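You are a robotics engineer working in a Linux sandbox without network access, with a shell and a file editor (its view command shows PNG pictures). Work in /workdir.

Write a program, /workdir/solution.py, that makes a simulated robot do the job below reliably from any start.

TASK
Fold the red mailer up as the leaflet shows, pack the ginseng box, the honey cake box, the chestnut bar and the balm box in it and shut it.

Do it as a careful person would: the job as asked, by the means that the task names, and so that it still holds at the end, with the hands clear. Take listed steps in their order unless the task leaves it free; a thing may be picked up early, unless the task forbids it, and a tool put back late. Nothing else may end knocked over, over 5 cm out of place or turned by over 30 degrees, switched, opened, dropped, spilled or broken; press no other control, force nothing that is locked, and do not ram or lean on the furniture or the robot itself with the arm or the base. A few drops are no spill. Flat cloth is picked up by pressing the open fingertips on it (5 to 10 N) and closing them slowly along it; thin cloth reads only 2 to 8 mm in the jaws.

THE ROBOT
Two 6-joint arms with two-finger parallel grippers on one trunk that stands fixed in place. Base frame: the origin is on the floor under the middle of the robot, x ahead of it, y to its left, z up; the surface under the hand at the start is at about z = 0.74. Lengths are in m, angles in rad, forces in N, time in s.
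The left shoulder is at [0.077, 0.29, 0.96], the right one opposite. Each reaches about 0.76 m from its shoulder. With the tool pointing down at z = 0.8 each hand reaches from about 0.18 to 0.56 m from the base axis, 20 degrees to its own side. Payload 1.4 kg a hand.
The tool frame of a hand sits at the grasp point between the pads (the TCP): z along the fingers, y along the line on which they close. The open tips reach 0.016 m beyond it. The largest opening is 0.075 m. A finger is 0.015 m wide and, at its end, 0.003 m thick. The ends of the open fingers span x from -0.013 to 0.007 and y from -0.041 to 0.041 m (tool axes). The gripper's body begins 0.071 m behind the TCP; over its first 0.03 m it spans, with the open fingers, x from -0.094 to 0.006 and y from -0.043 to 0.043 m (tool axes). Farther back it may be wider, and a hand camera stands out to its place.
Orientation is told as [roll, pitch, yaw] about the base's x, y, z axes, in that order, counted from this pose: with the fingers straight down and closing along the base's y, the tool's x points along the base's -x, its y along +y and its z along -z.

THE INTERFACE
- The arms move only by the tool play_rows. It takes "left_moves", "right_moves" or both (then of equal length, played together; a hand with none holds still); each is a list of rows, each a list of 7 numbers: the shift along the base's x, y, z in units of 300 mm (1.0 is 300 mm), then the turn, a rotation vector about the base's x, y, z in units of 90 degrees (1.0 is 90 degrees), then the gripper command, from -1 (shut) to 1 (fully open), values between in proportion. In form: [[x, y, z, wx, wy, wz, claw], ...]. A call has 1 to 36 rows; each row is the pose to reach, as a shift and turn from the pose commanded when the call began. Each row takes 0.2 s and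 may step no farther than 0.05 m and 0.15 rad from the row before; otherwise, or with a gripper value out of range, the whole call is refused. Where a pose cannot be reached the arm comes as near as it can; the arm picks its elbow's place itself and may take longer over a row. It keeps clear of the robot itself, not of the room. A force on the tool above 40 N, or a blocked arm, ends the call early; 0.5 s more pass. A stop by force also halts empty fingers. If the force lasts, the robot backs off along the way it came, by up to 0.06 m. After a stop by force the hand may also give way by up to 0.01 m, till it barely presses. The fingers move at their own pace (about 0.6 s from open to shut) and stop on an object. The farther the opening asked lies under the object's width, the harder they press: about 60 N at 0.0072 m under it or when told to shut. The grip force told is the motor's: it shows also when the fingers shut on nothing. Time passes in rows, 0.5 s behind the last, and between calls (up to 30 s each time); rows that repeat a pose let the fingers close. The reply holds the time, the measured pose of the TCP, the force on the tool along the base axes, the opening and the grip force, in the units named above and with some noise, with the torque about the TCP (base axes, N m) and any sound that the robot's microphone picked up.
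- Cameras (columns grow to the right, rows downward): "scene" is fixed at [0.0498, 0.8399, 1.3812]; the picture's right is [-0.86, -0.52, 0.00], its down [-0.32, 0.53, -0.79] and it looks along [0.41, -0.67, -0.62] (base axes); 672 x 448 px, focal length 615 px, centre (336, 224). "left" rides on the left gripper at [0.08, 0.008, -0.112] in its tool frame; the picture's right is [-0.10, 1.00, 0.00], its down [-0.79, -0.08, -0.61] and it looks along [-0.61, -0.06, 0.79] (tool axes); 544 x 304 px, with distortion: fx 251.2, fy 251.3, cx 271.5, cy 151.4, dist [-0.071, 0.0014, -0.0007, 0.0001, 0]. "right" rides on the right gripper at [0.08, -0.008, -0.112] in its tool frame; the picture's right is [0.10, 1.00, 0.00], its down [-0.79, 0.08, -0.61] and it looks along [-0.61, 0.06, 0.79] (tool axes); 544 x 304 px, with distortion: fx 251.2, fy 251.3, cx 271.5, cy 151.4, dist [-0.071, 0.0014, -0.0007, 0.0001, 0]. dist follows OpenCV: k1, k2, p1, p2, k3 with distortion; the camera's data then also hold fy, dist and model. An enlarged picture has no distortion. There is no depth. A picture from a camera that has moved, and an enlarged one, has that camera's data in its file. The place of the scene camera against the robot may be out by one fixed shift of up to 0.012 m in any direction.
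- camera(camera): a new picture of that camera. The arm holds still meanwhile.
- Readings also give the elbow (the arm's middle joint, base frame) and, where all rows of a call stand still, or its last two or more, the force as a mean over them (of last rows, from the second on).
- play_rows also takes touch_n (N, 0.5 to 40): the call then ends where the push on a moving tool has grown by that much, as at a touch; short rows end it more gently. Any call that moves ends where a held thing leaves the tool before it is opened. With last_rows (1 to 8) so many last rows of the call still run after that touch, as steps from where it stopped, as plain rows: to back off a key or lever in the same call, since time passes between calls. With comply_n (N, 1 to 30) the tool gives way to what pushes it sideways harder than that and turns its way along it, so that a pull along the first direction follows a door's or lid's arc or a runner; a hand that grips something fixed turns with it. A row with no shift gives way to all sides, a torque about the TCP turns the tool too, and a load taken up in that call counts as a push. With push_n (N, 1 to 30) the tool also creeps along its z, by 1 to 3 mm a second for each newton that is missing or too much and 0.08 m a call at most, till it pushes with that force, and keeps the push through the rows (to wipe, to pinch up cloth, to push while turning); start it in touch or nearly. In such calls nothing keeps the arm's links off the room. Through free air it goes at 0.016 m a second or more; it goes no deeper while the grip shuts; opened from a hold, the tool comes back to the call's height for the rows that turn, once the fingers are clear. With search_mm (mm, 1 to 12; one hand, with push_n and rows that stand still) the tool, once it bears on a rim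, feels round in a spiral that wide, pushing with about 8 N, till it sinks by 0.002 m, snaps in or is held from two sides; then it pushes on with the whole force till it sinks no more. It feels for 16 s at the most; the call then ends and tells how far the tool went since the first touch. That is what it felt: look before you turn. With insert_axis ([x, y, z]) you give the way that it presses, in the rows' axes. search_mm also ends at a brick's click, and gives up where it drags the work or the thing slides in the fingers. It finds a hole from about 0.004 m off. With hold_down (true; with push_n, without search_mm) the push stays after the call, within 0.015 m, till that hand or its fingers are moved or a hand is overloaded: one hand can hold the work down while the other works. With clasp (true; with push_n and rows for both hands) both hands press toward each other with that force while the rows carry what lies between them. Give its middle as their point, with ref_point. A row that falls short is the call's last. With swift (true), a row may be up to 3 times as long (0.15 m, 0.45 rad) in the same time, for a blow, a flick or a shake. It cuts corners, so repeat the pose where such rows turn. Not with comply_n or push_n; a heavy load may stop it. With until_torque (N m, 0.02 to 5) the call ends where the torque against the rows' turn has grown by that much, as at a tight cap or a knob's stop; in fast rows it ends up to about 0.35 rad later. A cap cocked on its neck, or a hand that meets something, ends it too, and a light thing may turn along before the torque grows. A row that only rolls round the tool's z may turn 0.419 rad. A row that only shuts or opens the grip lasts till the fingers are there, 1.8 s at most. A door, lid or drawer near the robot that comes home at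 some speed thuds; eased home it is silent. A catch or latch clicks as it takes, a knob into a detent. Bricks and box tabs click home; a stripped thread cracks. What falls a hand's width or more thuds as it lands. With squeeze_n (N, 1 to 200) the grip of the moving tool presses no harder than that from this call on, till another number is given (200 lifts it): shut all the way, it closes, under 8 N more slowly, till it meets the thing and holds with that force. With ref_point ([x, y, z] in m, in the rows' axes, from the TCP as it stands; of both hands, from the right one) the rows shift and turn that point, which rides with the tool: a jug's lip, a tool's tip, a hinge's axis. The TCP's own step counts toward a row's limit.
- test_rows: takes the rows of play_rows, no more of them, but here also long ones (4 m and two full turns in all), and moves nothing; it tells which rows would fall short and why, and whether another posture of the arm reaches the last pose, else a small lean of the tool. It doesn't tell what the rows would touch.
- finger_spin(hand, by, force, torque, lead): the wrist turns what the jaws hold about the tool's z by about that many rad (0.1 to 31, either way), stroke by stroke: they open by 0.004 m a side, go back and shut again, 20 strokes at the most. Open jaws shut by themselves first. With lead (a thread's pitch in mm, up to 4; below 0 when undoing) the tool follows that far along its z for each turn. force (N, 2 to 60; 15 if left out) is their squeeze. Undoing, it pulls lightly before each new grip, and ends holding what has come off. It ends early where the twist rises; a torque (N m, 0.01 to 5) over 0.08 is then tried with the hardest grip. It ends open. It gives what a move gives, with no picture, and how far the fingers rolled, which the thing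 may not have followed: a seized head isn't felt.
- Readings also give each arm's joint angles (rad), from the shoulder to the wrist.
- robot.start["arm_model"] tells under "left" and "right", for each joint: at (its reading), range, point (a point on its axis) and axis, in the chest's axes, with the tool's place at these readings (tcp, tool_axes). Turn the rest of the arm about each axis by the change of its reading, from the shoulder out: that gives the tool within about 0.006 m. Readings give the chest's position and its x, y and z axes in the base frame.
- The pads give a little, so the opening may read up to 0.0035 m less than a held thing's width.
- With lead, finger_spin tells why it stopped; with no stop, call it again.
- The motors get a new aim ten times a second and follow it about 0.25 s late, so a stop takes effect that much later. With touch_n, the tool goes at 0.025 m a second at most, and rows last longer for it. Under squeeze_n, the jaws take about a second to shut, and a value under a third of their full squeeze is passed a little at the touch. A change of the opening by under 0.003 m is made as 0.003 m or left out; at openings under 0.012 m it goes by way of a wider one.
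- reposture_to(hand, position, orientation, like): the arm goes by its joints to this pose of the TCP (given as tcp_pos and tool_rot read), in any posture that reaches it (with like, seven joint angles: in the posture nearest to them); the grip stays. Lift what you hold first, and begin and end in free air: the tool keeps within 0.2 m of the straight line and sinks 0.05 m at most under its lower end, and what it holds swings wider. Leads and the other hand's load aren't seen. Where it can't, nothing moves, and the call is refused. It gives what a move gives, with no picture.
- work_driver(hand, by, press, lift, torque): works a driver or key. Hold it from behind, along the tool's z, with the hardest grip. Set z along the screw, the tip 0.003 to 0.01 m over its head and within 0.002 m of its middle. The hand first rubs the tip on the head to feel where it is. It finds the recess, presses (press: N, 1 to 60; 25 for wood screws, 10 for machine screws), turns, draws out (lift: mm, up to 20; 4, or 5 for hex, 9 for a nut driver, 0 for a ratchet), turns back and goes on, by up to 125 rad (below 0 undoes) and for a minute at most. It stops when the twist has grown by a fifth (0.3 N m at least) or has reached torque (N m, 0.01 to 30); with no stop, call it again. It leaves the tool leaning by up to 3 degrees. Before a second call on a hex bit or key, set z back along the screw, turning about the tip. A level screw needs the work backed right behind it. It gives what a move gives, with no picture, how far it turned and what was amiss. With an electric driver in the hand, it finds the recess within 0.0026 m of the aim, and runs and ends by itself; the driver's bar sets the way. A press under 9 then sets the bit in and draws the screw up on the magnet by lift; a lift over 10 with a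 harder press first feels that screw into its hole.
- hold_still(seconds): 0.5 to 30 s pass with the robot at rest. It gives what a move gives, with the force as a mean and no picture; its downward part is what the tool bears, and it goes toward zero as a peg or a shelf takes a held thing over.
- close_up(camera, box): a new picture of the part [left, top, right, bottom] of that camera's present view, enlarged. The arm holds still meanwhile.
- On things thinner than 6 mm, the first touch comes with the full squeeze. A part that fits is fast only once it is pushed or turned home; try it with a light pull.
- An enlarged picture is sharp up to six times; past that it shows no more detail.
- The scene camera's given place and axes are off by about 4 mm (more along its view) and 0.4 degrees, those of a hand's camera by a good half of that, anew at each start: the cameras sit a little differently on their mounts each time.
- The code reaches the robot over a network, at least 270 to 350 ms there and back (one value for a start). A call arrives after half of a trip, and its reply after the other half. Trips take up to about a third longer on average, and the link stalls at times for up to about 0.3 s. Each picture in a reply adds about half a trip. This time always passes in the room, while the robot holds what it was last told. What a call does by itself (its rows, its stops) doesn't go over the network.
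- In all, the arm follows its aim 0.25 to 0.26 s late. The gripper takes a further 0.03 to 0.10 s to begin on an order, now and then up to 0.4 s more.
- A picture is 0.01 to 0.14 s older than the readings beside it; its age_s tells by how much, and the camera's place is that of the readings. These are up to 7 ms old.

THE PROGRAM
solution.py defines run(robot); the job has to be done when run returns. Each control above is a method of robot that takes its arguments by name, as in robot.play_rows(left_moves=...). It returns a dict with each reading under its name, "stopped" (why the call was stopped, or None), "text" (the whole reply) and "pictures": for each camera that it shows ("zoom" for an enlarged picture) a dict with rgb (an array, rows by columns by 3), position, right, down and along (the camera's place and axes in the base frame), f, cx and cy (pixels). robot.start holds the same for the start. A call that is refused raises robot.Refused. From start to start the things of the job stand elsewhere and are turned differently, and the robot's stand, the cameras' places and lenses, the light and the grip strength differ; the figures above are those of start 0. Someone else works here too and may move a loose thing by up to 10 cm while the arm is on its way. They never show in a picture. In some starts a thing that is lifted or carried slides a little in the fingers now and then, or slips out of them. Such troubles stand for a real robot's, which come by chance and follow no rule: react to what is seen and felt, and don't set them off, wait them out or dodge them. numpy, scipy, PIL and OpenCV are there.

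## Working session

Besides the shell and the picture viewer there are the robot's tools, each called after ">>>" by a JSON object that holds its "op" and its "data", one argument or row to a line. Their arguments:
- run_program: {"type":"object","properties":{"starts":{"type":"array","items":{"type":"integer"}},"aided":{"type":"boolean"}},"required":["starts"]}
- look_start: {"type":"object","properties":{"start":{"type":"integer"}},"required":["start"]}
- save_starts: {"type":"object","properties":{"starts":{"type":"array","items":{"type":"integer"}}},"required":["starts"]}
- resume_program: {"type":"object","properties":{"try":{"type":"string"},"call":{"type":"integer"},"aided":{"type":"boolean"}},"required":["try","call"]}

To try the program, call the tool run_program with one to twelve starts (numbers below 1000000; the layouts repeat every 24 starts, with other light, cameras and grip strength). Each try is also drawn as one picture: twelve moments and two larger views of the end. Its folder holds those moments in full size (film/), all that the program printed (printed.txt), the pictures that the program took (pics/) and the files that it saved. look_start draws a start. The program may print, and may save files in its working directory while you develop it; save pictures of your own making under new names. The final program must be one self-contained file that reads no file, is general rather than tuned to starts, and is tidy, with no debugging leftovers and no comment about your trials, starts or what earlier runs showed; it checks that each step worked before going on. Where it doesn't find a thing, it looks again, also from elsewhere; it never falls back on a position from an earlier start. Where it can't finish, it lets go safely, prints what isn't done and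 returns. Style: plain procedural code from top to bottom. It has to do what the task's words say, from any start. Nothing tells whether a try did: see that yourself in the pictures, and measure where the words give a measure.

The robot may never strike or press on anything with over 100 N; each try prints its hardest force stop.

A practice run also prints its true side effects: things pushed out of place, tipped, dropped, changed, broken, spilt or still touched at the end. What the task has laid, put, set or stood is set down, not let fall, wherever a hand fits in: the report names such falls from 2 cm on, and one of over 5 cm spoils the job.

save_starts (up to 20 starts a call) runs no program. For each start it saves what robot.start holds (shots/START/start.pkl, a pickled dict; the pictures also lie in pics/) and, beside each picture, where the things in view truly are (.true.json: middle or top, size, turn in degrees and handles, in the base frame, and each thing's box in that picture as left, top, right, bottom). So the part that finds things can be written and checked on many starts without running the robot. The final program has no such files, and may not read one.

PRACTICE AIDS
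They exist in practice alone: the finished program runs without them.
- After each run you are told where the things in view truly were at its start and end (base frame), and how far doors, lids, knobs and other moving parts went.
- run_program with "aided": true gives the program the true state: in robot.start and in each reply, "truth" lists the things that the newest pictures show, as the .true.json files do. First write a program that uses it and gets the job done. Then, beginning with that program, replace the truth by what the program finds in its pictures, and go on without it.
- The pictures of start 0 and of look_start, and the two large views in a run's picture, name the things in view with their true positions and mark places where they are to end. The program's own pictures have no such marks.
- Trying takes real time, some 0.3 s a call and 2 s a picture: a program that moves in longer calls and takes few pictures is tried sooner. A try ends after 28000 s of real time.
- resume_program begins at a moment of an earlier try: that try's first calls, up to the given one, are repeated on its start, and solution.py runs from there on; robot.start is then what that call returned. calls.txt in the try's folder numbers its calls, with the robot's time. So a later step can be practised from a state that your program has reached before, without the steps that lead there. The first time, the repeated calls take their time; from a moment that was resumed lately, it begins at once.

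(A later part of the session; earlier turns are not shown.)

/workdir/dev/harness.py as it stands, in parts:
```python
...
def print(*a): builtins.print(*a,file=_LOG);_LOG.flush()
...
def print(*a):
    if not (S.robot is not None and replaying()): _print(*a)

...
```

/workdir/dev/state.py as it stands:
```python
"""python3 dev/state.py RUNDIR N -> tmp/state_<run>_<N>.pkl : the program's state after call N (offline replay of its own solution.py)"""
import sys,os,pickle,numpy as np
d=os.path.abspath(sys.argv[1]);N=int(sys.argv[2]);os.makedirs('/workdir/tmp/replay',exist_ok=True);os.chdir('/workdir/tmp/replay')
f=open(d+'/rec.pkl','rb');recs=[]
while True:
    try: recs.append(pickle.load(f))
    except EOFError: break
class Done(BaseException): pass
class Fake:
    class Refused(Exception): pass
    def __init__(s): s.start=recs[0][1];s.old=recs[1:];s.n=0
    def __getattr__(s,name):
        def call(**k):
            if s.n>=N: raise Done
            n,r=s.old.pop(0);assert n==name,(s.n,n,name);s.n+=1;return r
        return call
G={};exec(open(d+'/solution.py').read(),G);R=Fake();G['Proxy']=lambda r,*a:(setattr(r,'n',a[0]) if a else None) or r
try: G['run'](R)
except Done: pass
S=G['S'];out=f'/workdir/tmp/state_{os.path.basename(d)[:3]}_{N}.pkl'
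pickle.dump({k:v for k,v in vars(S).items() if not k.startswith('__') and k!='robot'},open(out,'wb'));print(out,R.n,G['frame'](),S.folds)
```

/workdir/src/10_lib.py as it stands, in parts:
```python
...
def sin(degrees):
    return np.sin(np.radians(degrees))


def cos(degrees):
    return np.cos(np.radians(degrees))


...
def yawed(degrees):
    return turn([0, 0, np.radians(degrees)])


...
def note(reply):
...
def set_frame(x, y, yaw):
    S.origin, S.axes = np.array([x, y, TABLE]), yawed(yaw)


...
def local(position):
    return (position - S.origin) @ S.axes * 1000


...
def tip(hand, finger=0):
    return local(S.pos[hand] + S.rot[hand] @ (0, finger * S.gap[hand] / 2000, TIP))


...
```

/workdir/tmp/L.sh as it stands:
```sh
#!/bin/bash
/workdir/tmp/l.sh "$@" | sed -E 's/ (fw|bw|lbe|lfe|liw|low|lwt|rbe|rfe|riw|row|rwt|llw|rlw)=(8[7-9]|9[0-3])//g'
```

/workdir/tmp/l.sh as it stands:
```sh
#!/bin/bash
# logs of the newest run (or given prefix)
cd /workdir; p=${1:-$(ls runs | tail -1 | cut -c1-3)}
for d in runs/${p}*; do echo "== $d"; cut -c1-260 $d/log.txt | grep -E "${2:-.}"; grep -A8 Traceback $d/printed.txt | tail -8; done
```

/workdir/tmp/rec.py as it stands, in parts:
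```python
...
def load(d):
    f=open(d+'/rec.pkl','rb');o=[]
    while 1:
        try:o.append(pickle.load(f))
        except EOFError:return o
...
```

```bash
cd /workdir; tmp/L.sh
```

```text
== runs/051_start9
look #269 err [0.1 0.9 0. ] sd [1.4 0.9 0.2] [188, 109, 96] back=89/90 lid=1/1
behind #276 r[139 100 131] lag[1 2 1] F[ 0.4 1.7 -0.3] rlw=1 |M[ 2. -2.  2.] 1
45 #277 r[135 44 133] lag[-2 -7 -1] F[ 1.6 3.8 -0.1] llw=1 rlw=14 |M[ 2. -3.  3.] -0 tilt2
120 #278 r[ 97 39 131] lag[-17 -8  1] F[6 0.4 1.8] l=9 rlw=94 |M[ 1. -1.  3.] 1 tilt1
wing #281 r[ 59 54 129] lag[-2 1 3] F[ 0.3 -1.4 0.5] l=-4 rlw=149 |M[-1.  0.  1.] 2
held #282 r[ 59 54 129] lag[-2 1 3] F[ 0.4 -2.4 -0.5] l=-4 rlw=149 |M[-1.  0.  1.] 2
rest #283 r[121 29 133] lag[ 1 -1 -1] F[ 0.2 -0.2 -0.7] l=-2 |M[-1.  0.  2.] 2
look #287 err [ 0.5  1.  -0.2] sd [0.9 1.1 0.3] [138, 36, 170] lid=-1/-2 right wing=91/89
behind #297 l[-141 100 130] lag[1 2 2] F[0.6 0.3 0.1] llw=1 |M[ 1. -0.  2.] 0 tilt1
45 #298 l[-135  45 132] lag[ 2 -8 0] F[-0.9 2.4 1.2] llw=13 |M[ 0. -3.  4.] 1 tilt2
120 #299 l[-98 42 133] lag[ 17 -11 -1] F[-7  3.5 1.1] llw=94 l=12 |M[ 1. -3.  4.] 1 tilt2
wing #302 l[-60 53 128] lag[3 4 4] F[-1 -1.2 0 ] llw=146 l=-4 |M[6. 0. 1.] -2
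held #303 l[-60 53 128] lag[3 3 4] F[-1.3 -1.4 0.6] llw=146 l=-4 |M[6. 0. 1.] -2
rest #304 l[-122  28 133] lag[-0 1 -1] F[ 0.7 -1  0.4] |M[6. 0. 2.] -2
look #308 err [-1.2  0.9  0.4] sd [0.8 1.1 0.3] [65, 159, 29] lid=-1/-4 left wing=90/87
pinched #311 l[-57 66 218] lag[-1 1 -0] F[ 0.7 0.1 -0.8] o2.5 g28 T-0.02 l=2 tf=-1 |M[1. 1. 2.] 1
bent #312 l[-57 42 200] lag[-1 2 -1] F[-0.4 -1.9 0.8] o2.5 g28 T0.02 l=2 tf=75 |M[1. 1. 1.] 1
let go #315 l[-58 50 211] lag[-0 -0 -0] F[ 0.2 -0.2 0.1] o40.3 tf=43 |M[1. 0. 2.] 1
look #322 err [ 0.9  0.1 -0.6] sd [1.  1.1 0.4] [152, 103, 202] lid=2/1 flap=39/43 left wing=88/87 right wing=88/89
0/38 #325 l[ 27 49 226] lag[1 0 1] F[1.5 2.8 0.5] r[36 73 42] lag[2 2 0] F[ 0.4 -0.1 -1 ] tf=43 |M[ 0. -2.  1.] -0
7/52 #326 l[ 29 24 221] lag[-1 -2 -2] F[0.5 2 0.6] r[36 73 42] lag[2 2 0] F[-0.2 0.4 -0.3] l=5 tf=44 |M[-0. -6.  1.] -0
15/64 #327 l[ 32  2 205] lag[-4 -7 -5] F[-0.2 1.6 2 ] r[36 73 42] lag[2 2 0] F[-0.4 0.8 0.7] l=14 tf=54 |M[-0. -6.  2.] -0
22/78 #328 l[ 32 -22 183] lag[-4 -5 -6] F[ 0 -1.1 4.6] r[36 73 42] lag[2 2 0] F[ 0 -0.2 -0.8] l=25 tf=69 |M[-0. -6.  1.] -0
28/90 #329 l[ 31 -33 165] lag[-3 -1 -6] F[-1.4 -1.7 4.3] r[36 74 42] lag[2 1 0] F[-0.1 1.5 0 ] l=35 tf=75 |M[1. 0. 1.] -1
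33/100 #330 l[ 32 -36 149] lag[-4 0 -5] F[-0.8 -4.8 5.8] r[36 78 41] lag[ 2 -3 1] F[-0.5 3  0.4] l=41 tf=85 |M[3. 4. 1.] -0
38/109 #331 l[ 33 -38 134] lag[-5 4 -2] F[-0.4 -6.3 5.7] r[37 79 42] lag[ 1 -7 0] F[ 0.8 5.3 -1.1] l=47 tf=100 |M[3. 6. 1.] -0
44/116 #332 l[ 31 -34 122] lag[-3 2 -1] F[-0.1 -2.4 3 ] r[37 78 41] lag[ 1 -10  1] F[ 0.2 6.6 -0.6] l=39 tf=116 |M[3. 5. 1.] -0
50/118 #333 l[ 29 -39 111] lag[-1 -0 -1] F[-0.3 -0.1 0 ] r[39 68 38] lag[-1 -3 4] F[-0.5 -0.1 -0.7] l=21 tf=60 |M[ 2. -4.  1.] -3
54/118 #334 l[ 28 -47 101] lag[0 0 0] F[0.4 0.4 0.7] r[38 71 41] lag[-0 0 1] F[ 0.2 -0.6 0.4] l=21 tf=60 |M[ 2. -5.  1.] -3
look #338 err [ 0.2 -1.5 -0.2] sd [0.9 0.7 0.6] [46, 37, 11] lid=52/21 flap=116/60
60/117 #339 l[ 28 -51 91] lag[-0 0 -0] F[-0.1 0.2 0.5] r[38 75 41] lag[-0 0 1] F[ 0.2 -1.3 -0.1] l=21 tf=60 |M[ 2. -5.  1.] -3
65/115 #340 l[ 29 -54 80] lag[-1 -0 -0] F[ 0.1 -0.2 0.6] r[38 75 41] lag[-0 0 1] F[-0.1 -0  1 ] l=21 tf=60 |M[ 2. -5.  1.] -3
69/112 #341 l[ 29 -57 73] lag[-1 -1 -1] F[0.2 0.1 0.7] r[38 75 41] lag[-0 0 1] F[ 0.7 -1.3 1.2] l=21 tf=60 |M[ 2. -5.  1.] -3
eased #343 l[ 29 -58 72] lag[-0 -1 -1] F[ 0.3 0.1 -0.2] r[38 75 41] lag[-0 -0 0] F[-1 -0.4 0.1] l=21 tf=60 |M[ 2. -5.  1.] -3
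over #344 l[ 30 -58 72] lag[-1 -0 -1] F[-1.3 -1.1 0.6] r[ 68 -1 118] lag[ 2 -4 2] F[-0.1 1.6 0.8] l=25 tf=59 |M[ -0. -32.   1.] -12
on lid #345 l[ 30 -58 72] lag[0 0 0] F[-0.1 -1  0.1] r[ 68 -1 115] lag[0 0 0] F[-0.5 0.1 -0.9] l=23 tf=56 |M[ -1. -35.   1.] -13
off flap #347 l[-150 -80 168] lag[0 0 2] F[ 0.1 -1.4 -0.4] r[ 67 -1 116] lag[ 0 -0 -0] F[-0.2 0.6 0.6] l=23 tf=56 |M[ -1. -35.   1.] -13
down85 #348 r[74 -9 82] lag[ 3 -2 -3] F[-0 -0.5 1.2] l=24 tf=56 |M[ -4. -49.   1.] -18
down78 #349 r[73 -8 75] lag[ 3 -2 -3] F[-0.3 0.8 1.8] l=23 tf=56 |M[ -6. -51.   1.] -18
down72 #350 r[74 -9 70] lag[ 2 -2 -4] F[ 0.5 -0.2 1.5] l=23 tf=56 |M[ -7. -53.   1.] -19
down68 #351 r[ 74 -10 66] lag[ 2 -1 -4] F[ 2.1 -0.2 7.2] l=22 tf=56 |M[ -7. -53.   1.] -19
pressed #352 r[76 -9 64] lag[ 13 -2 -11] F[ 2.4 1.3 14.9] l=22 tf=56 |M[ -7. -53.   2.] -19
pressed #353 r[75 -9 64] lag[ 13 -2 -11] F[ 1.3 -0.5 14.9] l=22 tf=56 |M[ -7. -53.   2.] -19
off #354 r[ 73 -11 135] lag[ 3 2 -1] F[ 0.3 -0.1 -1 ] l=22 tf=56 |M[ -8. -54.   1.] -20
look #358 err [ 40.8 -12.9  22.6] sd [4.1 2.3 1.8] [2, 10, 10] lid=90/22
   LOOK OFF
end #360  tf=56 |M[0. 0. 1.] 0
```

```bash
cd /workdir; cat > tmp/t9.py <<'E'
import pickle,sys,glob,numpy as np
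for f in sorted(glob.glob('/workdir/src/1*.py')): exec(open(f).read())
np.set_printoptions(precision=1,suppress=True,linewidth=200)
st=pickle.load(open('/workdir/tmp/state_049_264.pkl','rb'));S.errors=st['errors'];T,Tc=st['T'],st['Tc']
def cal(p): return np.r_[Tc+yawed(T[2])[:2,:2]@(np.array(p[:2])-Tc)+T[:2],p[2]]
f=open(glob.glob(f'/workdir/runs/{sys.argv[1]}*/rec.pkl')[0],'rb');n=int(sys.argv[4]) if len(sys.argv)>4 else 0;a,b=int(sys.argv[2]),int(sys.argv[3]);t={}
while n<=b:
    name,r=pickle.load(f);t.update({x['name']:x for x in r.get('truth',[])});seen={x['name'] for x in r.get('truth',[])}
    if n>=a and 'left_tcp_pos' in r:
        note(r);m=t['red mailer'];set_frame(*cal(m['centre'])[:2],m['yaw']+T[2]);g=lambda k:t['red mailer '+k]
        bw,l,tf=g('back wall')['now'],g('lid')['now'],g('tuck flap')['now'];c=local(cal(g('tuck flap')['centre']));pv=local(cal(g('tuck flap')['pivot']));hp=local(cal(g('lid')['pivot']))
        d=bw-90+l+tf;e=np.array([-sin(d),cos(d)]);nn=np.array([cos(d),sin(d)]);p=tip('left')[1:]-pv[1:]
        print(n,bw,l,tf,'tilt',m['tilt'],'hinge',hp[1:],'crease',pv[1:],'c-pv',np.array([(c-pv)[1:]@e,(c-pv)[1:]@nn]),'tip r,n',np.array([p@e,p@nn]),'F r,n',np.array([(S.axes.T@S.force['left'])[1:]@x for x in(e,nn)]),'red mailer tuck flap' in seen)
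    n+=1
E
python3 tmp/t9.py 051 324 333 264; python3 tmp/t9.py 050 392 408
```

```text
324 89.6 0.9 43.2 tilt 0 hinge [67.5 64. ] crease [ 65.4 194. ] c-pv [27.7  0. ] tip r,n [30.8 23.8] F r,n [0.3 0.9] True
325 89.6 0.9 43.2 tilt 0 hinge [67.5 64. ] crease [ 65.4 194. ] c-pv [27.7  0. ] tip r,n [33.1 12.2] F r,n [-1.6  2.4] True
326 90.7 5.4 43.5 tilt 0 hinge [66.6 64. ] crease [ 52.5 193. ] c-pv [29.2  0.1] tip r,n [35.2  6.4] F r,n [-1.1  1.7] True
327 91.2 13.5 54.0 tilt 0 hinge [65.6 64. ] crease [ 32.4 190. ] c-pv [28.1 -0.2] tip r,n [27.9  5.4] F r,n [-0.8  2.4] True
328 91.2 24.9 68.6 tilt 0 hinge [65.6 64. ] crease [  8.2 181. ] c-pv [27.4  0.2] tip r,n [24.1  4.1] F r,n [0.7 4.7] True
329 91.2 34.6 74.7 tilt 0 hinge [64.6 64. ] crease [-11. 170.] c-pv [28.1 -0.2] tip r,n [21.8  2.7] F r,n [0.1 4.6] True
330 91.2 40.8 85.3 tilt 0 hinge [64.5 64. ] crease [-22.2 161. ] c-pv [27.9 -0.1] tip r,n [21.4  1.8] F r,n [0.3 7.5] True
331 91.2 47.0 100.5 tilt 0 hinge [65.4 64. ] crease [-31.3 151. ] c-pv [27.9 -0.4] tip r,n [20.9  0.9] F r,n [-1.6  8.3] True
332 91.2 38.9 116.1 tilt 0 hinge [65.5 64. ] crease [-18.2 164. ] c-pv [28.6  0.5] tip r,n [47.   2.2] F r,n [-1.8  3.4] True
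333 91.2 21.1 60.0 tilt 0 hinge [64.9 64. ] crease [ 16.1 184. ] c-pv [28.6  0.2] tip r,n [ 39.4 -79.3] F r,n [ 0.1 -0. ] True
392 89.6 0.6 44.6 tilt 0 hinge [67.1 64. ] crease [ 66.1 194. ] c-pv [28.3 -0.1] tip r,n [35.8 11.3] F r,n [-0.6 -1.2] True
393 89.6 5.1 46.3 tilt 0 hinge [66.1 64. ] crease [ 53.1 193. ] c-pv [28.5  0.1] tip r,n [36.4  5.9] F r,n [-0.2  1.3] True
394 89.6 14.2 58.3 tilt 0 hinge [65.1 64. ] crease [ 30. 189.] c-pv [28.2 -0.7] tip r,n [29.6  4.5] F r,n [0.1 2.6] True
395 89.6 25.6 73.1 tilt 0 hinge [65.1 64. ] crease [  7. 180.] c-pv [28.5 -0.9] tip r,n [28.2  2.9] F r,n [-0.4  4.3] True
396 89.6 37.6 74.9 tilt 0 hinge [65.1 64. ] crease [-16. 165.] c-pv [28.3 -0.4] tip r,n [26.5  2.2] F r,n [0.3 4.6] True
397 89.6 47.3 66.7 tilt 0 hinge [65.1 64. ] crease [-32.1 150. ] c-pv [27.7 -1. ] tip r,n [26.5  2.2] F r,n [-0.5  3.6] True
398 89.6 49.1 66.5 tilt 0 hinge [65.1 64. ] crease [-34.1 147. ] c-pv [27.8 -0.2] tip r,n [26.4  1.7] F r,n [1.  3.5] True
399 91.2 49.3 65.4 tilt 0 hinge [65.1 64. ] crease [-35.1 147. ] c-pv [27.8  0.2] tip r,n [26.2  2.1] F r,n [-0.7  2.6] True
400 91.2 50.0 63.4 tilt 0 hinge [65.1 64. ] crease [-35.1 146. ] c-pv [28.7 -0.1] tip r,n [26.9  2.4] F r,n [0.7 2.7] True
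401 91.2 56.0 62.9 tilt 0 hinge [65.1 64. ] crease [-44. 135.] c-pv [27.8 -0.1] tip r,n [25.5  2. ] F r,n [1.  3.8] True
402 91.2 60.9 61.2 tilt 0 hinge [65. 64.] crease [-49. 125.] c-pv [28.3  0.6] tip r,n [24.5  2.4] F r,n [0.9 3.5] True
403 91.2 66.0 58.4 tilt 0 hinge [65. 64.] crease [-54. 115.] c-pv [28.6 -0.4] tip r,n [23.   1.9] F r,n [0.5 2.4] True
404 91.2 67.5 56.5 tilt 0 hinge [65. 64.] crease [-55. 112.] c-pv [28.6 -0.6] tip r,n [22.7  1.8] F r,n [0.2 1.8] True
406 91.2 71.6 54.8 tilt 0 hinge [65.1 64. ] crease [-58. 103.] c-pv [28.6  0.6] tip r,n [23.2  1.9] F r,n [-0.3  2.8] True
407 91.2 75.9 52.8 tilt 0 hinge [66.1 64. ] crease [-61.  93.] c-pv [27.7 -0.3] tip r,n [23.1  2.6] F r,n [-0.5  1.5] True
408 91.2 78.2 51.0 tilt 0 hinge [65.1 64. ] crease [-62.  88.] c-pv [28.4  0.6] tip r,n [28.7  3.4] F r,n [-1.1  0.9] True
```

```bash
cd /workdir; ls; wc -l src/* dev/*.py; cat src/10_lib.py
```

```text
__pycache__
b.sh
dev
mk.sh
pics
runs
shots
solution.py
src
start0
tmp
  303 src/10_lib.py
   44 src/15_model.py
  192 src/20_see.py
  317 src/30_fold.py
   53 src/40_pack.py
  123 src/50_shut.py
  117 dev/base.py
   23 dev/c1.py
    7 dev/coll.py
   19 dev/e1.py
    3 dev/e2.py
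   39 dev/e3.py
   47 dev/e4.py
   54 dev/e5.py
    8 dev/e6.py
   22 dev/e7.py
   94 dev/geo.py
  109 dev/harness.py
   24 dev/kin.py
   46 dev/mock.py
   12 dev/r1.py
   13 dev/r2.py
   19 dev/r3.py
   22 dev/r4.py
   17 dev/r5.py
    5 dev/r6.py
   17 dev/r7.py
   37 dev/r8.py
   13 dev/r9.py
   21 dev/state.py
    3 dev/which.py
 1823 total
import re

import numpy as np
import cv2
from scipy.linalg import block_diag
from scipy.spatial.transform import Rotation

HANDS = ('left', 'right')
OTHER = {'left': 'right', 'right': 'left'}
SIDE = {'left': -1, 'right': 1}       # sign of u on each hand's side of the mailer
DOWN = np.diag([-1., 1., -1.])        # tool axes at roll = pitch = yaw = 0
UP = np.array([0., 0., 1.])
TABLE = 0.74
TIP = 0.016                           # fingertips beyond the TCP
PALM = -0.071                         # the gripper's body, behind it


class S:
    """What is known about the robot and the mailer at present."""
    robot = reply = None
    read, sent = {}, {}                       # (position, axes) by the motors: as measured and as commanded
    pos, rot, force, gap = {}, {}, {}, {}     # measured, with the arms' errors taken out
    aim = {}                                  # commanded (position, axes, opening), likewise
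    errors = {'left': np.zeros(18), 'right': np.zeros(18), 'scene': np.zeros(6)}
    doubt = None                              # root of the errors' covariance
    pressing = {}                             # for a hand that keeps up a push: its pose at rest and its aim
    origin = axes = None                      # the mailer's frame
    folds = {}                                # the angles of its panels, in degrees


class Failed(Exception):
    """A step that could not be brought to an end."""


def sin(degrees):
    return np.sin(np.radians(degrees))


def cos(degrees):
    return np.cos(np.radians(degrees))


def tan(degrees):
    return np.tan(np.radians(degrees))


def turn(vector):
    return cv2.Rodrigues(np.asarray(vector, float))[0]


def yawed(degrees):
    return turn([0, 0, np.radians(degrees)])


def rotvec(matrix):
    return Rotation.from_matrix(matrix).as_rotvec()


def unit(vector):
    return np.asarray(vector, float) / np.linalg.norm(vector)


# ---------------------------------------------------------------- the arms

def joint_lines(hand, position, axes):
    """A point on each joint's axis and its direction, from the shoulder out, for a pose of the tool."""
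    foot, wrist = np.array([0.06, -0.3 * SIDE[hand], 0.96]), position - axes @ (0.0439, 0, 0.1663)
    ahead = unit((wrist - foot) * (1, 1, 0))
    across = np.array([-ahead[1], ahead[0], 0])
    link = unit(axes[:, 2] - across * (across @ axes[:, 2]))
    shoulder, pitch = foot + 0.02 * ahead, wrist - 0.074 * link
    span = np.linalg.norm(pitch - shoulder)
    rise = np.arccos(min(1, (0.264 ** 2 + span ** 2 - 0.2522 ** 2) / (2 * 0.264 * span)))
    elbow = shoulder + turn(-rise * across) @ (pitch - shoulder) * 0.264 / span
    return [(foot, UP), (shoulder, across), (elbow, across), (pitch, across), (wrist, np.cross(link, across)), (wrist, axes[:, 2])]


MIDDLE = {hand: np.array([0.35, -0.15 * SIDE[hand], 0.85]) for hand in HANDS}
MIDDLE_LINES = {hand: joint_lines(hand, MIDDLE[hand], DOWN) for hand in HANDS}


def true_pose(hand, position, axes, errors=None, lines=None):
    """Where the tool is when the motors read a pose. The errors are the joints' offsets, a turn and a shift of the arm."""
    errors, middle = S.errors[hand] if errors is None else errors, MIDDLE[hand]
    lines = lines or joint_lines(hand, position, axes)
    for i in reversed(range(6)):
        (pivot, axis), (middle_pivot, middle_axis) = lines[i], MIDDLE_LINES[hand][i]
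        spin = turn(axis * errors[i])
        position, axes = pivot + spin @ (position - pivot), spin @ axes
        middle = middle_pivot + turn(middle_axis * errors[i]) @ (middle - middle_pivot)
    spin = turn(errors[6:9])
    return MIDDLE[hand] + errors[9:12] + spin @ (position - middle), spin @ axes


def motor_pose(hand, position, axes):
    """What the motors have to read for the tool to be in a pose."""
    guess = position, axes
    for _ in range(3):
        reached = true_pose(hand, *guess)
        guess = guess[0] + position - reached[0], guess[1] @ reached[1].T @ axes
    return guess[0], turn(rotvec(guess[1]))


# ---------------------------------------------------------------- moving

def note(reply):
    S.reply = reply
    for hand in HANDS:
        if hand + '_tcp_pos' in reply:
            S.read[hand] = np.array(reply[hand + '_tcp_pos']), Rotation.from_euler('xyz', reply[hand + '_tool_rot']).as_matrix() @ DOWN
            S.pos[hand], S.rot[hand] = true_pose(hand, *S.read[hand])
            S.force[hand] = np.array(reply[hand + '_ft_force'])
            S.gap[hand] = reply[hand + '_opening'] * 1000
    return reply


def aim_here(hand):
    S.sent[hand], S.aim[hand] = S.read[hand], (S.pos[hand], S.rot[hand], S.aim[hand][2])


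def make_rows(paths, step, swing):
    """Cuts the hands' waypoints into equally many short steps."""
    rows = {hand: [S.aim[hand]] for hand in paths}
    for i in range(max(map(len, paths.values()))):
        legs, count = {}, 1
        for hand, path in paths.items():
            start = rows[hand][-1]
            goal = [a if b is None else b for a, b in zip(start, path[min(i, len(path) - 1)])]
            shift, spin = goal[0] - start[0], rotvec(goal[1] @ start[1].T)
            legs[hand] = start, shift, spin, goal[2] - start[2]
            count = max(count, int(np.ceil(max(np.linalg.norm(shift) * 1000 / step, np.linalg.norm(spin) / swing))))
        for hand, (start, shift, spin, widen) in legs.items():
            for s in np.arange(1, count + 1) / count:
                rows[hand].append((start[0] + shift * s, turn(spin * s) @ start[1], start[2] + widen * s))
    return {hand: poses[1:] for hand, poses in rows.items()}


def move(step=45, swing=0.13, rest=0, carrying=False, retries=4, **options):
    """Plays the waypoints given as left=[...] and right=[...]; False if the hands did not get to their end.

    It goes on after a stop that only tells of card leaving the jaws, or of a jolt to the hand that stands still.
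    """
    rows = make_rows({hand: options.pop(hand) for hand in HANDS if hand in options}, step, swing)
    rows = {hand: poses + poses[-1:] * rest for hand, poses in rows.items()}
    orders = {hand: [(*motor_pose(hand, p, axes), gap) for p, axes, gap in poses] for hand, poses in rows.items()}
    done, total = 0, len(next(iter(rows.values())))
    while done < total:
        count = min(36, total - done)
        for hand, poses in orders.items():
            turns = [np.linalg.norm(rotvec(axes @ S.sent[hand][1].T)) for _, axes, _ in poses[done:done + count]]
            count = next((i for i, angle in enumerate(turns) if angle > 2.9), count)
        moves = {hand + '_moves': [[*((p - S.sent[hand][0]) / 0.3).tolist(),
                                    *(rotvec(axes @ S.sent[hand][1].T) / (np.pi / 2)).tolist(),
                                    float(np.clip(gap / 37.5 - 1, -1, 1))]
                                   for p, axes, gap in poses[done:done + count]] for hand, poses in orders.items()}
        reply = note(S.robot.play_rows(**moves, **options))
        stop = reply['stopped'] or ''
        row = re.search(r'in row (\d+)', stop)
        done += min(count, int(row[1])) if row else count
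        for hand, poses in rows.items():
            S.aim[hand], S.sent[hand] = poses[done - 1], orders[hand][done - 1][:2]
            S.pressing.pop(hand, None)
        if stop or 'out of reach' in reply['text']:
            for hand in HANDS if stop else rows:
                aim_here(hand)
            pressing, S.pressing = S.pressing, {}
            if stop and pressing:
                move(**{hand: [aim] for hand, (_, aim) in pressing.items()}, step=10)
            S.pressing = pressing
            if not stop or not retries or 'changed by as much' in stop:
                return False
            if carrying if 'left the tool' in stop else any(hand + ' hand' in stop for hand in rows):
                return False
            return move(step, swing, 0, carrying, retries - 1, **{hand: poses[done - 1:] for hand, poses in rows.items()}, **options)
    return True


def go(hand, *path, **options):
    return move(**{hand: list(path)}, **options)


def travel(**paths):
    """Moves hands through free air, where they have to arrive."""
    for _ in range(3):
        if not move(**paths, rest=1):
            raise Failed('the way of a hand was blocked')
        astray = [hand for hand in paths if np.linalg.norm(lag(hand)) > 5.5]
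        if not astray:
            return
        paths = {hand: [S.aim[hand]] for hand in astray}
        for hand in astray:
            aim_here(hand)


def wait(seconds):
    note(S.robot.hold_still(seconds=seconds))


def jaws(hand, gap, **options):
    return go(hand, (None, None, gap), **options)


# ---------------------------------------------------------------- the mailer's frame
# Millimetres from the middle of the base: u to the right, v toward the lid, z up from the table.

def set_frame(x, y, yaw):
    S.origin, S.axes = np.array([x, y, TABLE]), yawed(yaw)


def frame():
    return np.array([*S.origin[:2], np.degrees(np.arctan2(S.axes[1, 0], S.axes[0, 0]))])


def world(points):
    return S.origin + np.asarray(points, float) @ S.axes.T / 1000


def local(position):
    return (position - S.origin) @ S.axes * 1000


def tool(along, edge):
    """Tool axes with the fingers along one direction and their straight edge toward another."""
    z = unit(along)
    x = unit(np.asarray(edge, float) - z * (z @ edge))
    return S.axes @ np.stack([x, np.cross(z, x), z], 1)


def leaning(hand, out=0, back=0, roll=0):
    """Tool axes that lean toward the hand's own side and toward the robot, by degrees.

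    At roll 0 the fingers' straight edge faces the robot and the jaws shut along u; at 90 it faces the hand's own side.
    """
    return tool((-SIDE[hand] * tan(out), tan(back), -1), (SIDE[hand] * sin(roll), -cos(roll), 0))


def at(point, axes, gap=None, finger=0):
    """The waypoint that has the middle between the fingertips (or, with finger = +-1, one of them) at a point."""
    aside = finger * gap / 2000 if finger else 0
    return world(point) - TIP * axes[:, 2] - aside * axes[:, 1], axes, gap


def strained(hand, waypoint, force, where=TIP):
    """The aim that makes the soft wrist exert a force (N, mailer's axes) while it stands at a waypoint."""
    position, axes, gap = waypoint
    force, end = S.axes @ force, position + where * axes[:, 2]
    lines = joint_lines(hand, position, axes)
    for (pivot, axis), stiffness in ((lines[4], 15), (lines[3], 14)):
        spin = turn(axis * (axis @ np.cross(end - pivot, force)) / stiffness)
        position, axes = pivot + spin @ (position - pivot), spin @ axes
    return position + force / 2200, axes, gap


def by(shift, hand, gap=None):
    """The waypoint that lies a shift away from the hand's present aim."""
    return S.aim[hand][0] + S.axes @ np.asarray(shift, float) / 1000, None, gap


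def tip(hand, finger=0):
    return local(S.pos[hand] + S.rot[hand] @ (0, finger * S.gap[hand] / 2000, TIP))


def lag(hand):
    """How far the fingertips stay behind their aim."""
    return local(S.aim[hand][0] + TIP * S.aim[hand][1][:, 2]) - tip(hand)


def follow(hand, waypoints, most=45, **options):
    """Takes the fingertips through waypoints against a load, aiming beyond each by what the soft wrist gives way."""
    beyond = lag(hand) * (1, 1, 0)
    for position, axes, gap in waypoints:
        if not go(hand, (position + S.axes @ beyond / 1000, axes, gap), **options):
            return False
        beyond = lag(hand) * (1, 1, 0)
        beyond *= min(1, most / (np.linalg.norm(beyond) + 1e-9))
    return True


def touch_down(hand, newtons=3, depth=-16, finger=0):
    """Lowers the hand till it touches; gives the height of the fingertips there."""
    go(hand, by((0, 0, depth - tip(hand, finger)[2]), hand), step=5, touch_n=newtons)
    return tip(hand, finger)[2]


def push(hand, force, rounds=2, where=TIP):
    """Presses on what the hand touches (N, mailer's axes), and keeps pressing till the hand is moved."""
    at_rest, asked = (S.pos[hand], S.rot[hand], None), np.array(force, float)
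    for _ in range(rounds):
        go(hand, strained(hand, at_rest, asked, where), step=10, rest=1)
        missing = force + S.axes.T @ S.force[hand]
        if np.linalg.norm(missing) < 4:
            break
        asked += 0.8 * missing
    S.pressing[hand] = at_rest, S.aim[hand]


def lift_off(*hands, height=45):
    """Ends a press without dragging what was pressed, and rises."""
    paths = {}
    for hand in hands:
        position, axes = S.pos[hand], S.rot[hand]
        paths[hand] = [(position + (0, 0, up / 1000), axes, None) for up in (2, 5, height)]
    move(**paths)
```

```bash
cd /workdir; cat src/15_model.py src/50_shut.py dev/r9.py; cat b.sh
```

```text
# ---------------------------------------------------------------- the mailer's shape

def both_halves(outline):
    return outline + [(-u, v) for u, v in outline[::-1]]


# name: (parent, a point of its crease, the way in which it leaves the crease, outline), all on the flat blank
PANELS = {
    'base': (None, None, None, both_halves([(108.3, -66.5), (108.3, 66.5)])),
    'front': ('base', (0, -66.5), (0, -1), both_halves([(0.1, -119), (6.5, -121), (10, -124.5), (12, -129.8), (105.5, -129.8), (105.5, -66.5)])),
    'back': ('base', (0, 66.5), (0, 1), both_halves([(105.5, 66.5), (105.5, 129.5)])),
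    'lid': ('back', (0, 129.5), (0, 1), both_halves([(99.3, 129.5), (99.3, 259)])),
    'flap': ('lid', (0, 259), (0, 1), both_halves([(93.5, 259), (93.5, 297), (91.5, 304), (88, 309.5), (81, 314), (74, 315.8)])),
}
for side, s in SIDE.items():
    ear = [(105, 70.3), (165, 70.3), (168.7, 74), (168.7, 112), (144.5, 124.8), (105, 127.5)]
    for name, parent, crease, outline in (
            ('front ear', 'front', 105, [(u, -v) for u, v in ear]),
            ('back ear', 'back', 105, ear),
            ('wing', 'lid', 97.5, [(97.5, 132), (109, 134), (116, 137.7), (123, 143.4), (135.5, 157.7), (149.3, 181),
                                   (152.4, 188.4), (152.4, 233.3), (97.5, 254)]),
            ('outer', 'base', 108.3, [(108.3, -68.3), (171.3, -68.3), (171.3, 68.3), (108.3, 68.3)]),
            ('top', side + ' outer', 171.3, [(171.3, -66), (178.1, -64), (178.1, 64), (171.3, 66)]),
            ('inner', side + ' top', 178.1, [(178.1, -64), (241, -61), (241, 61), (178.1, 64)])):
        PANELS[f'{side} {name}'] = parent, (s * crease, 0), (s, 0), [(s * u, v) for u, v in outline]


def panel_poses(folds):
    """The turn and shift that take each panel from the flat blank to its place, for fold angles in degrees."""
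    poses = {'base': (np.eye(3), np.zeros(3))}
    for name, (parent, crease, way, _) in PANELS.items():
        if parent:
            axes, shift = poses[parent]
            spin, pivot = turn(np.cross((*way, 0), (0, 0, np.radians(folds.get(name, 0))))), np.array([*crease, 1.5])
            poses[name] = axes @ spin, shift + axes @ (pivot - spin @ pivot)
    return poses


def outlines(folds):
    """The corners of every panel in the mailer's frame."""
    return {name: np.array([(u, v, 1.5) for u, v in PANELS[name][3]]) @ axes.T + shift
            for name, (axes, shift) in panel_poses(folds).items()}


# ---------------------------------------------------------------- shutting

def hold_front(hand, place=None):
    pinch_front(hand)
    if place:
        set_frame(*place)
        go(hand, front_grip(hand, 44), step=15, swing=0.08, rest=1)
    touch_down(hand, 4, depth=20)
    push(hand, (0, 0, -14))


def fold_wing(hand, most=160):
    """Sweeps a wing of the upright lid round, so far that it springs back square."""
    side = SIDE[hand]
    leans = {-25: (60, 13, 12), 0: (65, 15, 14), 45: (62, 18, 14), 90: (53, 23, 4), 125: (27, 55, 2), 165: (24, 58, 0)}

    def sweep(angle, radius=43, z=132, behind=7):
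        point = (side * (97.5 + radius * cos(angle) + behind * sin(angle)), 67.5 - radius * sin(angle) + behind * cos(angle) - 7 * cos(angle), z)
        lean = [np.interp(angle, list(leans), values) for values in zip(*leans.values())]
        return at(point, leaning(hand, *lean), 0)

    axes = sweep(-25)[1]
    go(hand, *[at((side * u, v, 132), axes, 0) for u, v in ((205, 20), (190, 105), (140, 102))])
    dbg('behind', hand)
    go(hand, *[sweep(angle) for angle in (0, 15, 30, 45)], step=10)
    dbg('45', hand)
    go(hand, *[sweep(angle) for angle in (60, 75, 90, 105, 122)], step=10)
    dbg('120', hand)
    follow(hand, [sweep(angle) for angle in (140, most - 3, most)], step=10)
    dbg('wing', hand)
    wait(8)
    dbg('held', hand)
    go(hand, *[sweep(angle) for angle in (135, 110, 95, 80, 65)], step=20)
    dbg('rest', hand)
    go(hand, at((side * 185, -10, 140), sweep(65)[1]))
    S.folds[hand + ' wing'] = 90
    locate('lid', hand + ' wing')


def bend_flap(hand):
    """Pinches the tuck flap and turns it about its crease."""

    def grip(angle, gap=None, radius=24):
        axes = turn(S.axes[:, 0] * np.radians(angle)) @ leaning(hand, 55, 0, 90)
        return at((SIDE[hand] * 58, 67 - radius * sin(angle), 194 + radius * cos(angle)), axes, gap)

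    go(hand, at((SIDE[hand] * 170, 0, 215), grip(0)[1], 50), at((SIDE[hand] * 125, 67, 232), grip(0)[1]))
    go(hand, grip(0), step=25)
    jaws(hand, 0, rest=2, squeeze_n=25)
    dbg('pinched', hand)
    go(hand, *[grip(angle) for angle in (13, 26, 39, 52, 65, 78)], swing=0.08, rest=1)
    dbg('bent', hand)
    wait(8)
    go(hand, grip(60), grip(45), swing=0.1)
    jaws(hand, 40, rest=1, squeeze_n=200)
    dbg('let go', hand)
    go(hand, grip(45, radius=90))
    S.folds['flap'] = 45


def on_panel(name, u, v, lid, flap):
    """Where a fingertip is that rests on the outside of the lid or the flap, and the way in which it presses."""
    axes, shift = panel_poses({'back': S.folds['back'], 'lid': lid + 90 - S.folds['back'], 'flap': flap})[name]
    return axes @ (u, v, -3.5) + shift, axes[:, 2]


def shut_lid():
    """Brings the lid down by its flap, guides the flap in behind the front wall and presses the lid home."""
    u, prop = 28, leaning('right', 54, -11, 0)

    def on_flap(lid, flap, radius=39):
        lean = [np.interp(lid + flap, (40, 110, 175), values) for values in ((35, 28, 26), (10, 30, 42), (80, 80, 80))]
        return at(on_panel('flap', u, 259 + radius, lid, flap)[0] + (0, max(0, tip('right')[1] - stop[1]), 0), leaning('left', *lean), 0)

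    def steer(*stages):
        for lid, flap in stages:
            paths = {'left': on_flap(lid, flap), 'right': at(stop, prop)}
            beyond = {'left': lag('left') * (0, 1, 1), 'right': np.minimum(lag('right') * (0, 1, 0), 0)}
            move(**{hand: [(position + S.axes @ np.clip(beyond[hand], -45, 45) / 1000, axes, gap)]
                    for hand, (position, axes, gap) in paths.items()}, step=8)
            dbg(f'{lid}/{flap}', *paths)

    stop = np.array([u + 10, 75, 42])
    travel(left=[on_flap(0, 45, 85), on_flap(0, 18, 72), on_flap(0, 18)],
           right=[at((190, 30, 90), prop, 0), at((150, 90, 60), prop), at(stop + (0, 14, 0), prop)])
    go('right', at(stop, prop), step=8)
    steer((0, 38), (7, 52), (15, 64), (22, 78), (28, 90), (33, 100), (38, 109), (44, 116), (50, 118), (54, 118))
    snap('above', (0, 0, 80), 0.35)
    place = frame()
    S.origin = world((0, max(0, tip('right')[1] - stop[1]), 0))
    S.folds.update(lid=54, flap=116)
    locate('lid', 'flap')
    set_frame(*place)
    steer((60, 117), (65, 115), (69, 112))
    snap('in', (0, 0, 80), 0.35)
    shift = max(0, tip('right')[1] - stop[1])
    move(left=[(S.pos['left'] + S.axes @ (0, -0.002, -0.002), None, None)], right=[(S.pos['right'], None, None)], step=8)
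    dbg('eased', *HANDS)
    axes = leaning('right', 38, 0, 60)
    go('right', by((0, 14, 0), 'right'), at((50, shift + 84, 95), prop), at((70, shift + 40, 120), axes), at((70, shift - 5, 120), axes))
    dbg('over', *HANDS)
    touch_down('right', 3, depth=70)
    dbg('on lid', *HANDS)
    go('left', (S.pos['left'], None, None), by((0, -20, 10), 'left'), step=10)
    go('left', at((-150, -80, 170), leaning('left', 20, 10, 45)))
    dbg('off flap', *HANDS)
    for z in (85, 78, 72, 68):
        go('right', strained('right', at((70, shift - 10, z), axes), (0, 0, -6)), step=4, rest=1)
        dbg(f'down{z}', 'right')
    push('right', (0, 0, -14), rounds=3)
    dbg('pressed', 'right')
    wait(15)
    dbg('pressed', 'right')
    lift_off('right', height=70)
    dbg('off', 'right')
    travel(left=[(np.array([0.24, 0.3, 0.95]), DOWN, 75)], right=[park('right')])
    S.folds.update(lid=90, flap=90)
    locate('lid')
    wait(20)
    snap('shut', (0, 0, 60), 0.35)
    dbg('end')
def run(robot):
    load_state(robot,'049',264)
    travel(**{hand: [by((0,-20,60),hand)] for hand in HANDS});locate('back','lid')
    hold_front('left',(.387,-.01,-96));fold_wing('right');let_go_front('left');go('left',at((-205,20,132),leaning('left',60,13,12),0))
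    hold_front('right');fold_wing('left');bend_flap('left');let_go_front('right')
    go('right',at((210,-20,150),leaning('right',30,0,0),0));locate('lid','flap','left wing','right wing')
    shut_lid()
def item_place(name):
    if mocked(): return {'ginseng box':(.3,.245,127),'honey cake box':(.5,.316,163),'chestnut bar':(.397,-.38,-159),'balm box':(.519,-.28,-86)}[name]
    t=S.truth[name];return to_cal(*t['centre'][:2],t['yaw'])
def items():
    if mocked(): return
    print('   ',' '.join(f"{n[:4]}{np.round(local(np.r_[item_place(n)[:2],S.truth[n]['centre'][2]]))} y{(item_place(n)[2]-frame()[2])%180-90:.0f} t{S.truth[n]['tilt']}" for n in SLOTS))
#!/bin/bash
# build solution.py from src + harness + experiment, then dry-run it (always!)
cd /workdir; cat src/*.py dev/harness.py dev/which.py "$1" > solution.py; python3 -m py_compile solution.py && python3 dev/mock.py ${2:-0.415} ${3:--0.005} ${4:--101} 2>&1 | tail -${5:-25}
```

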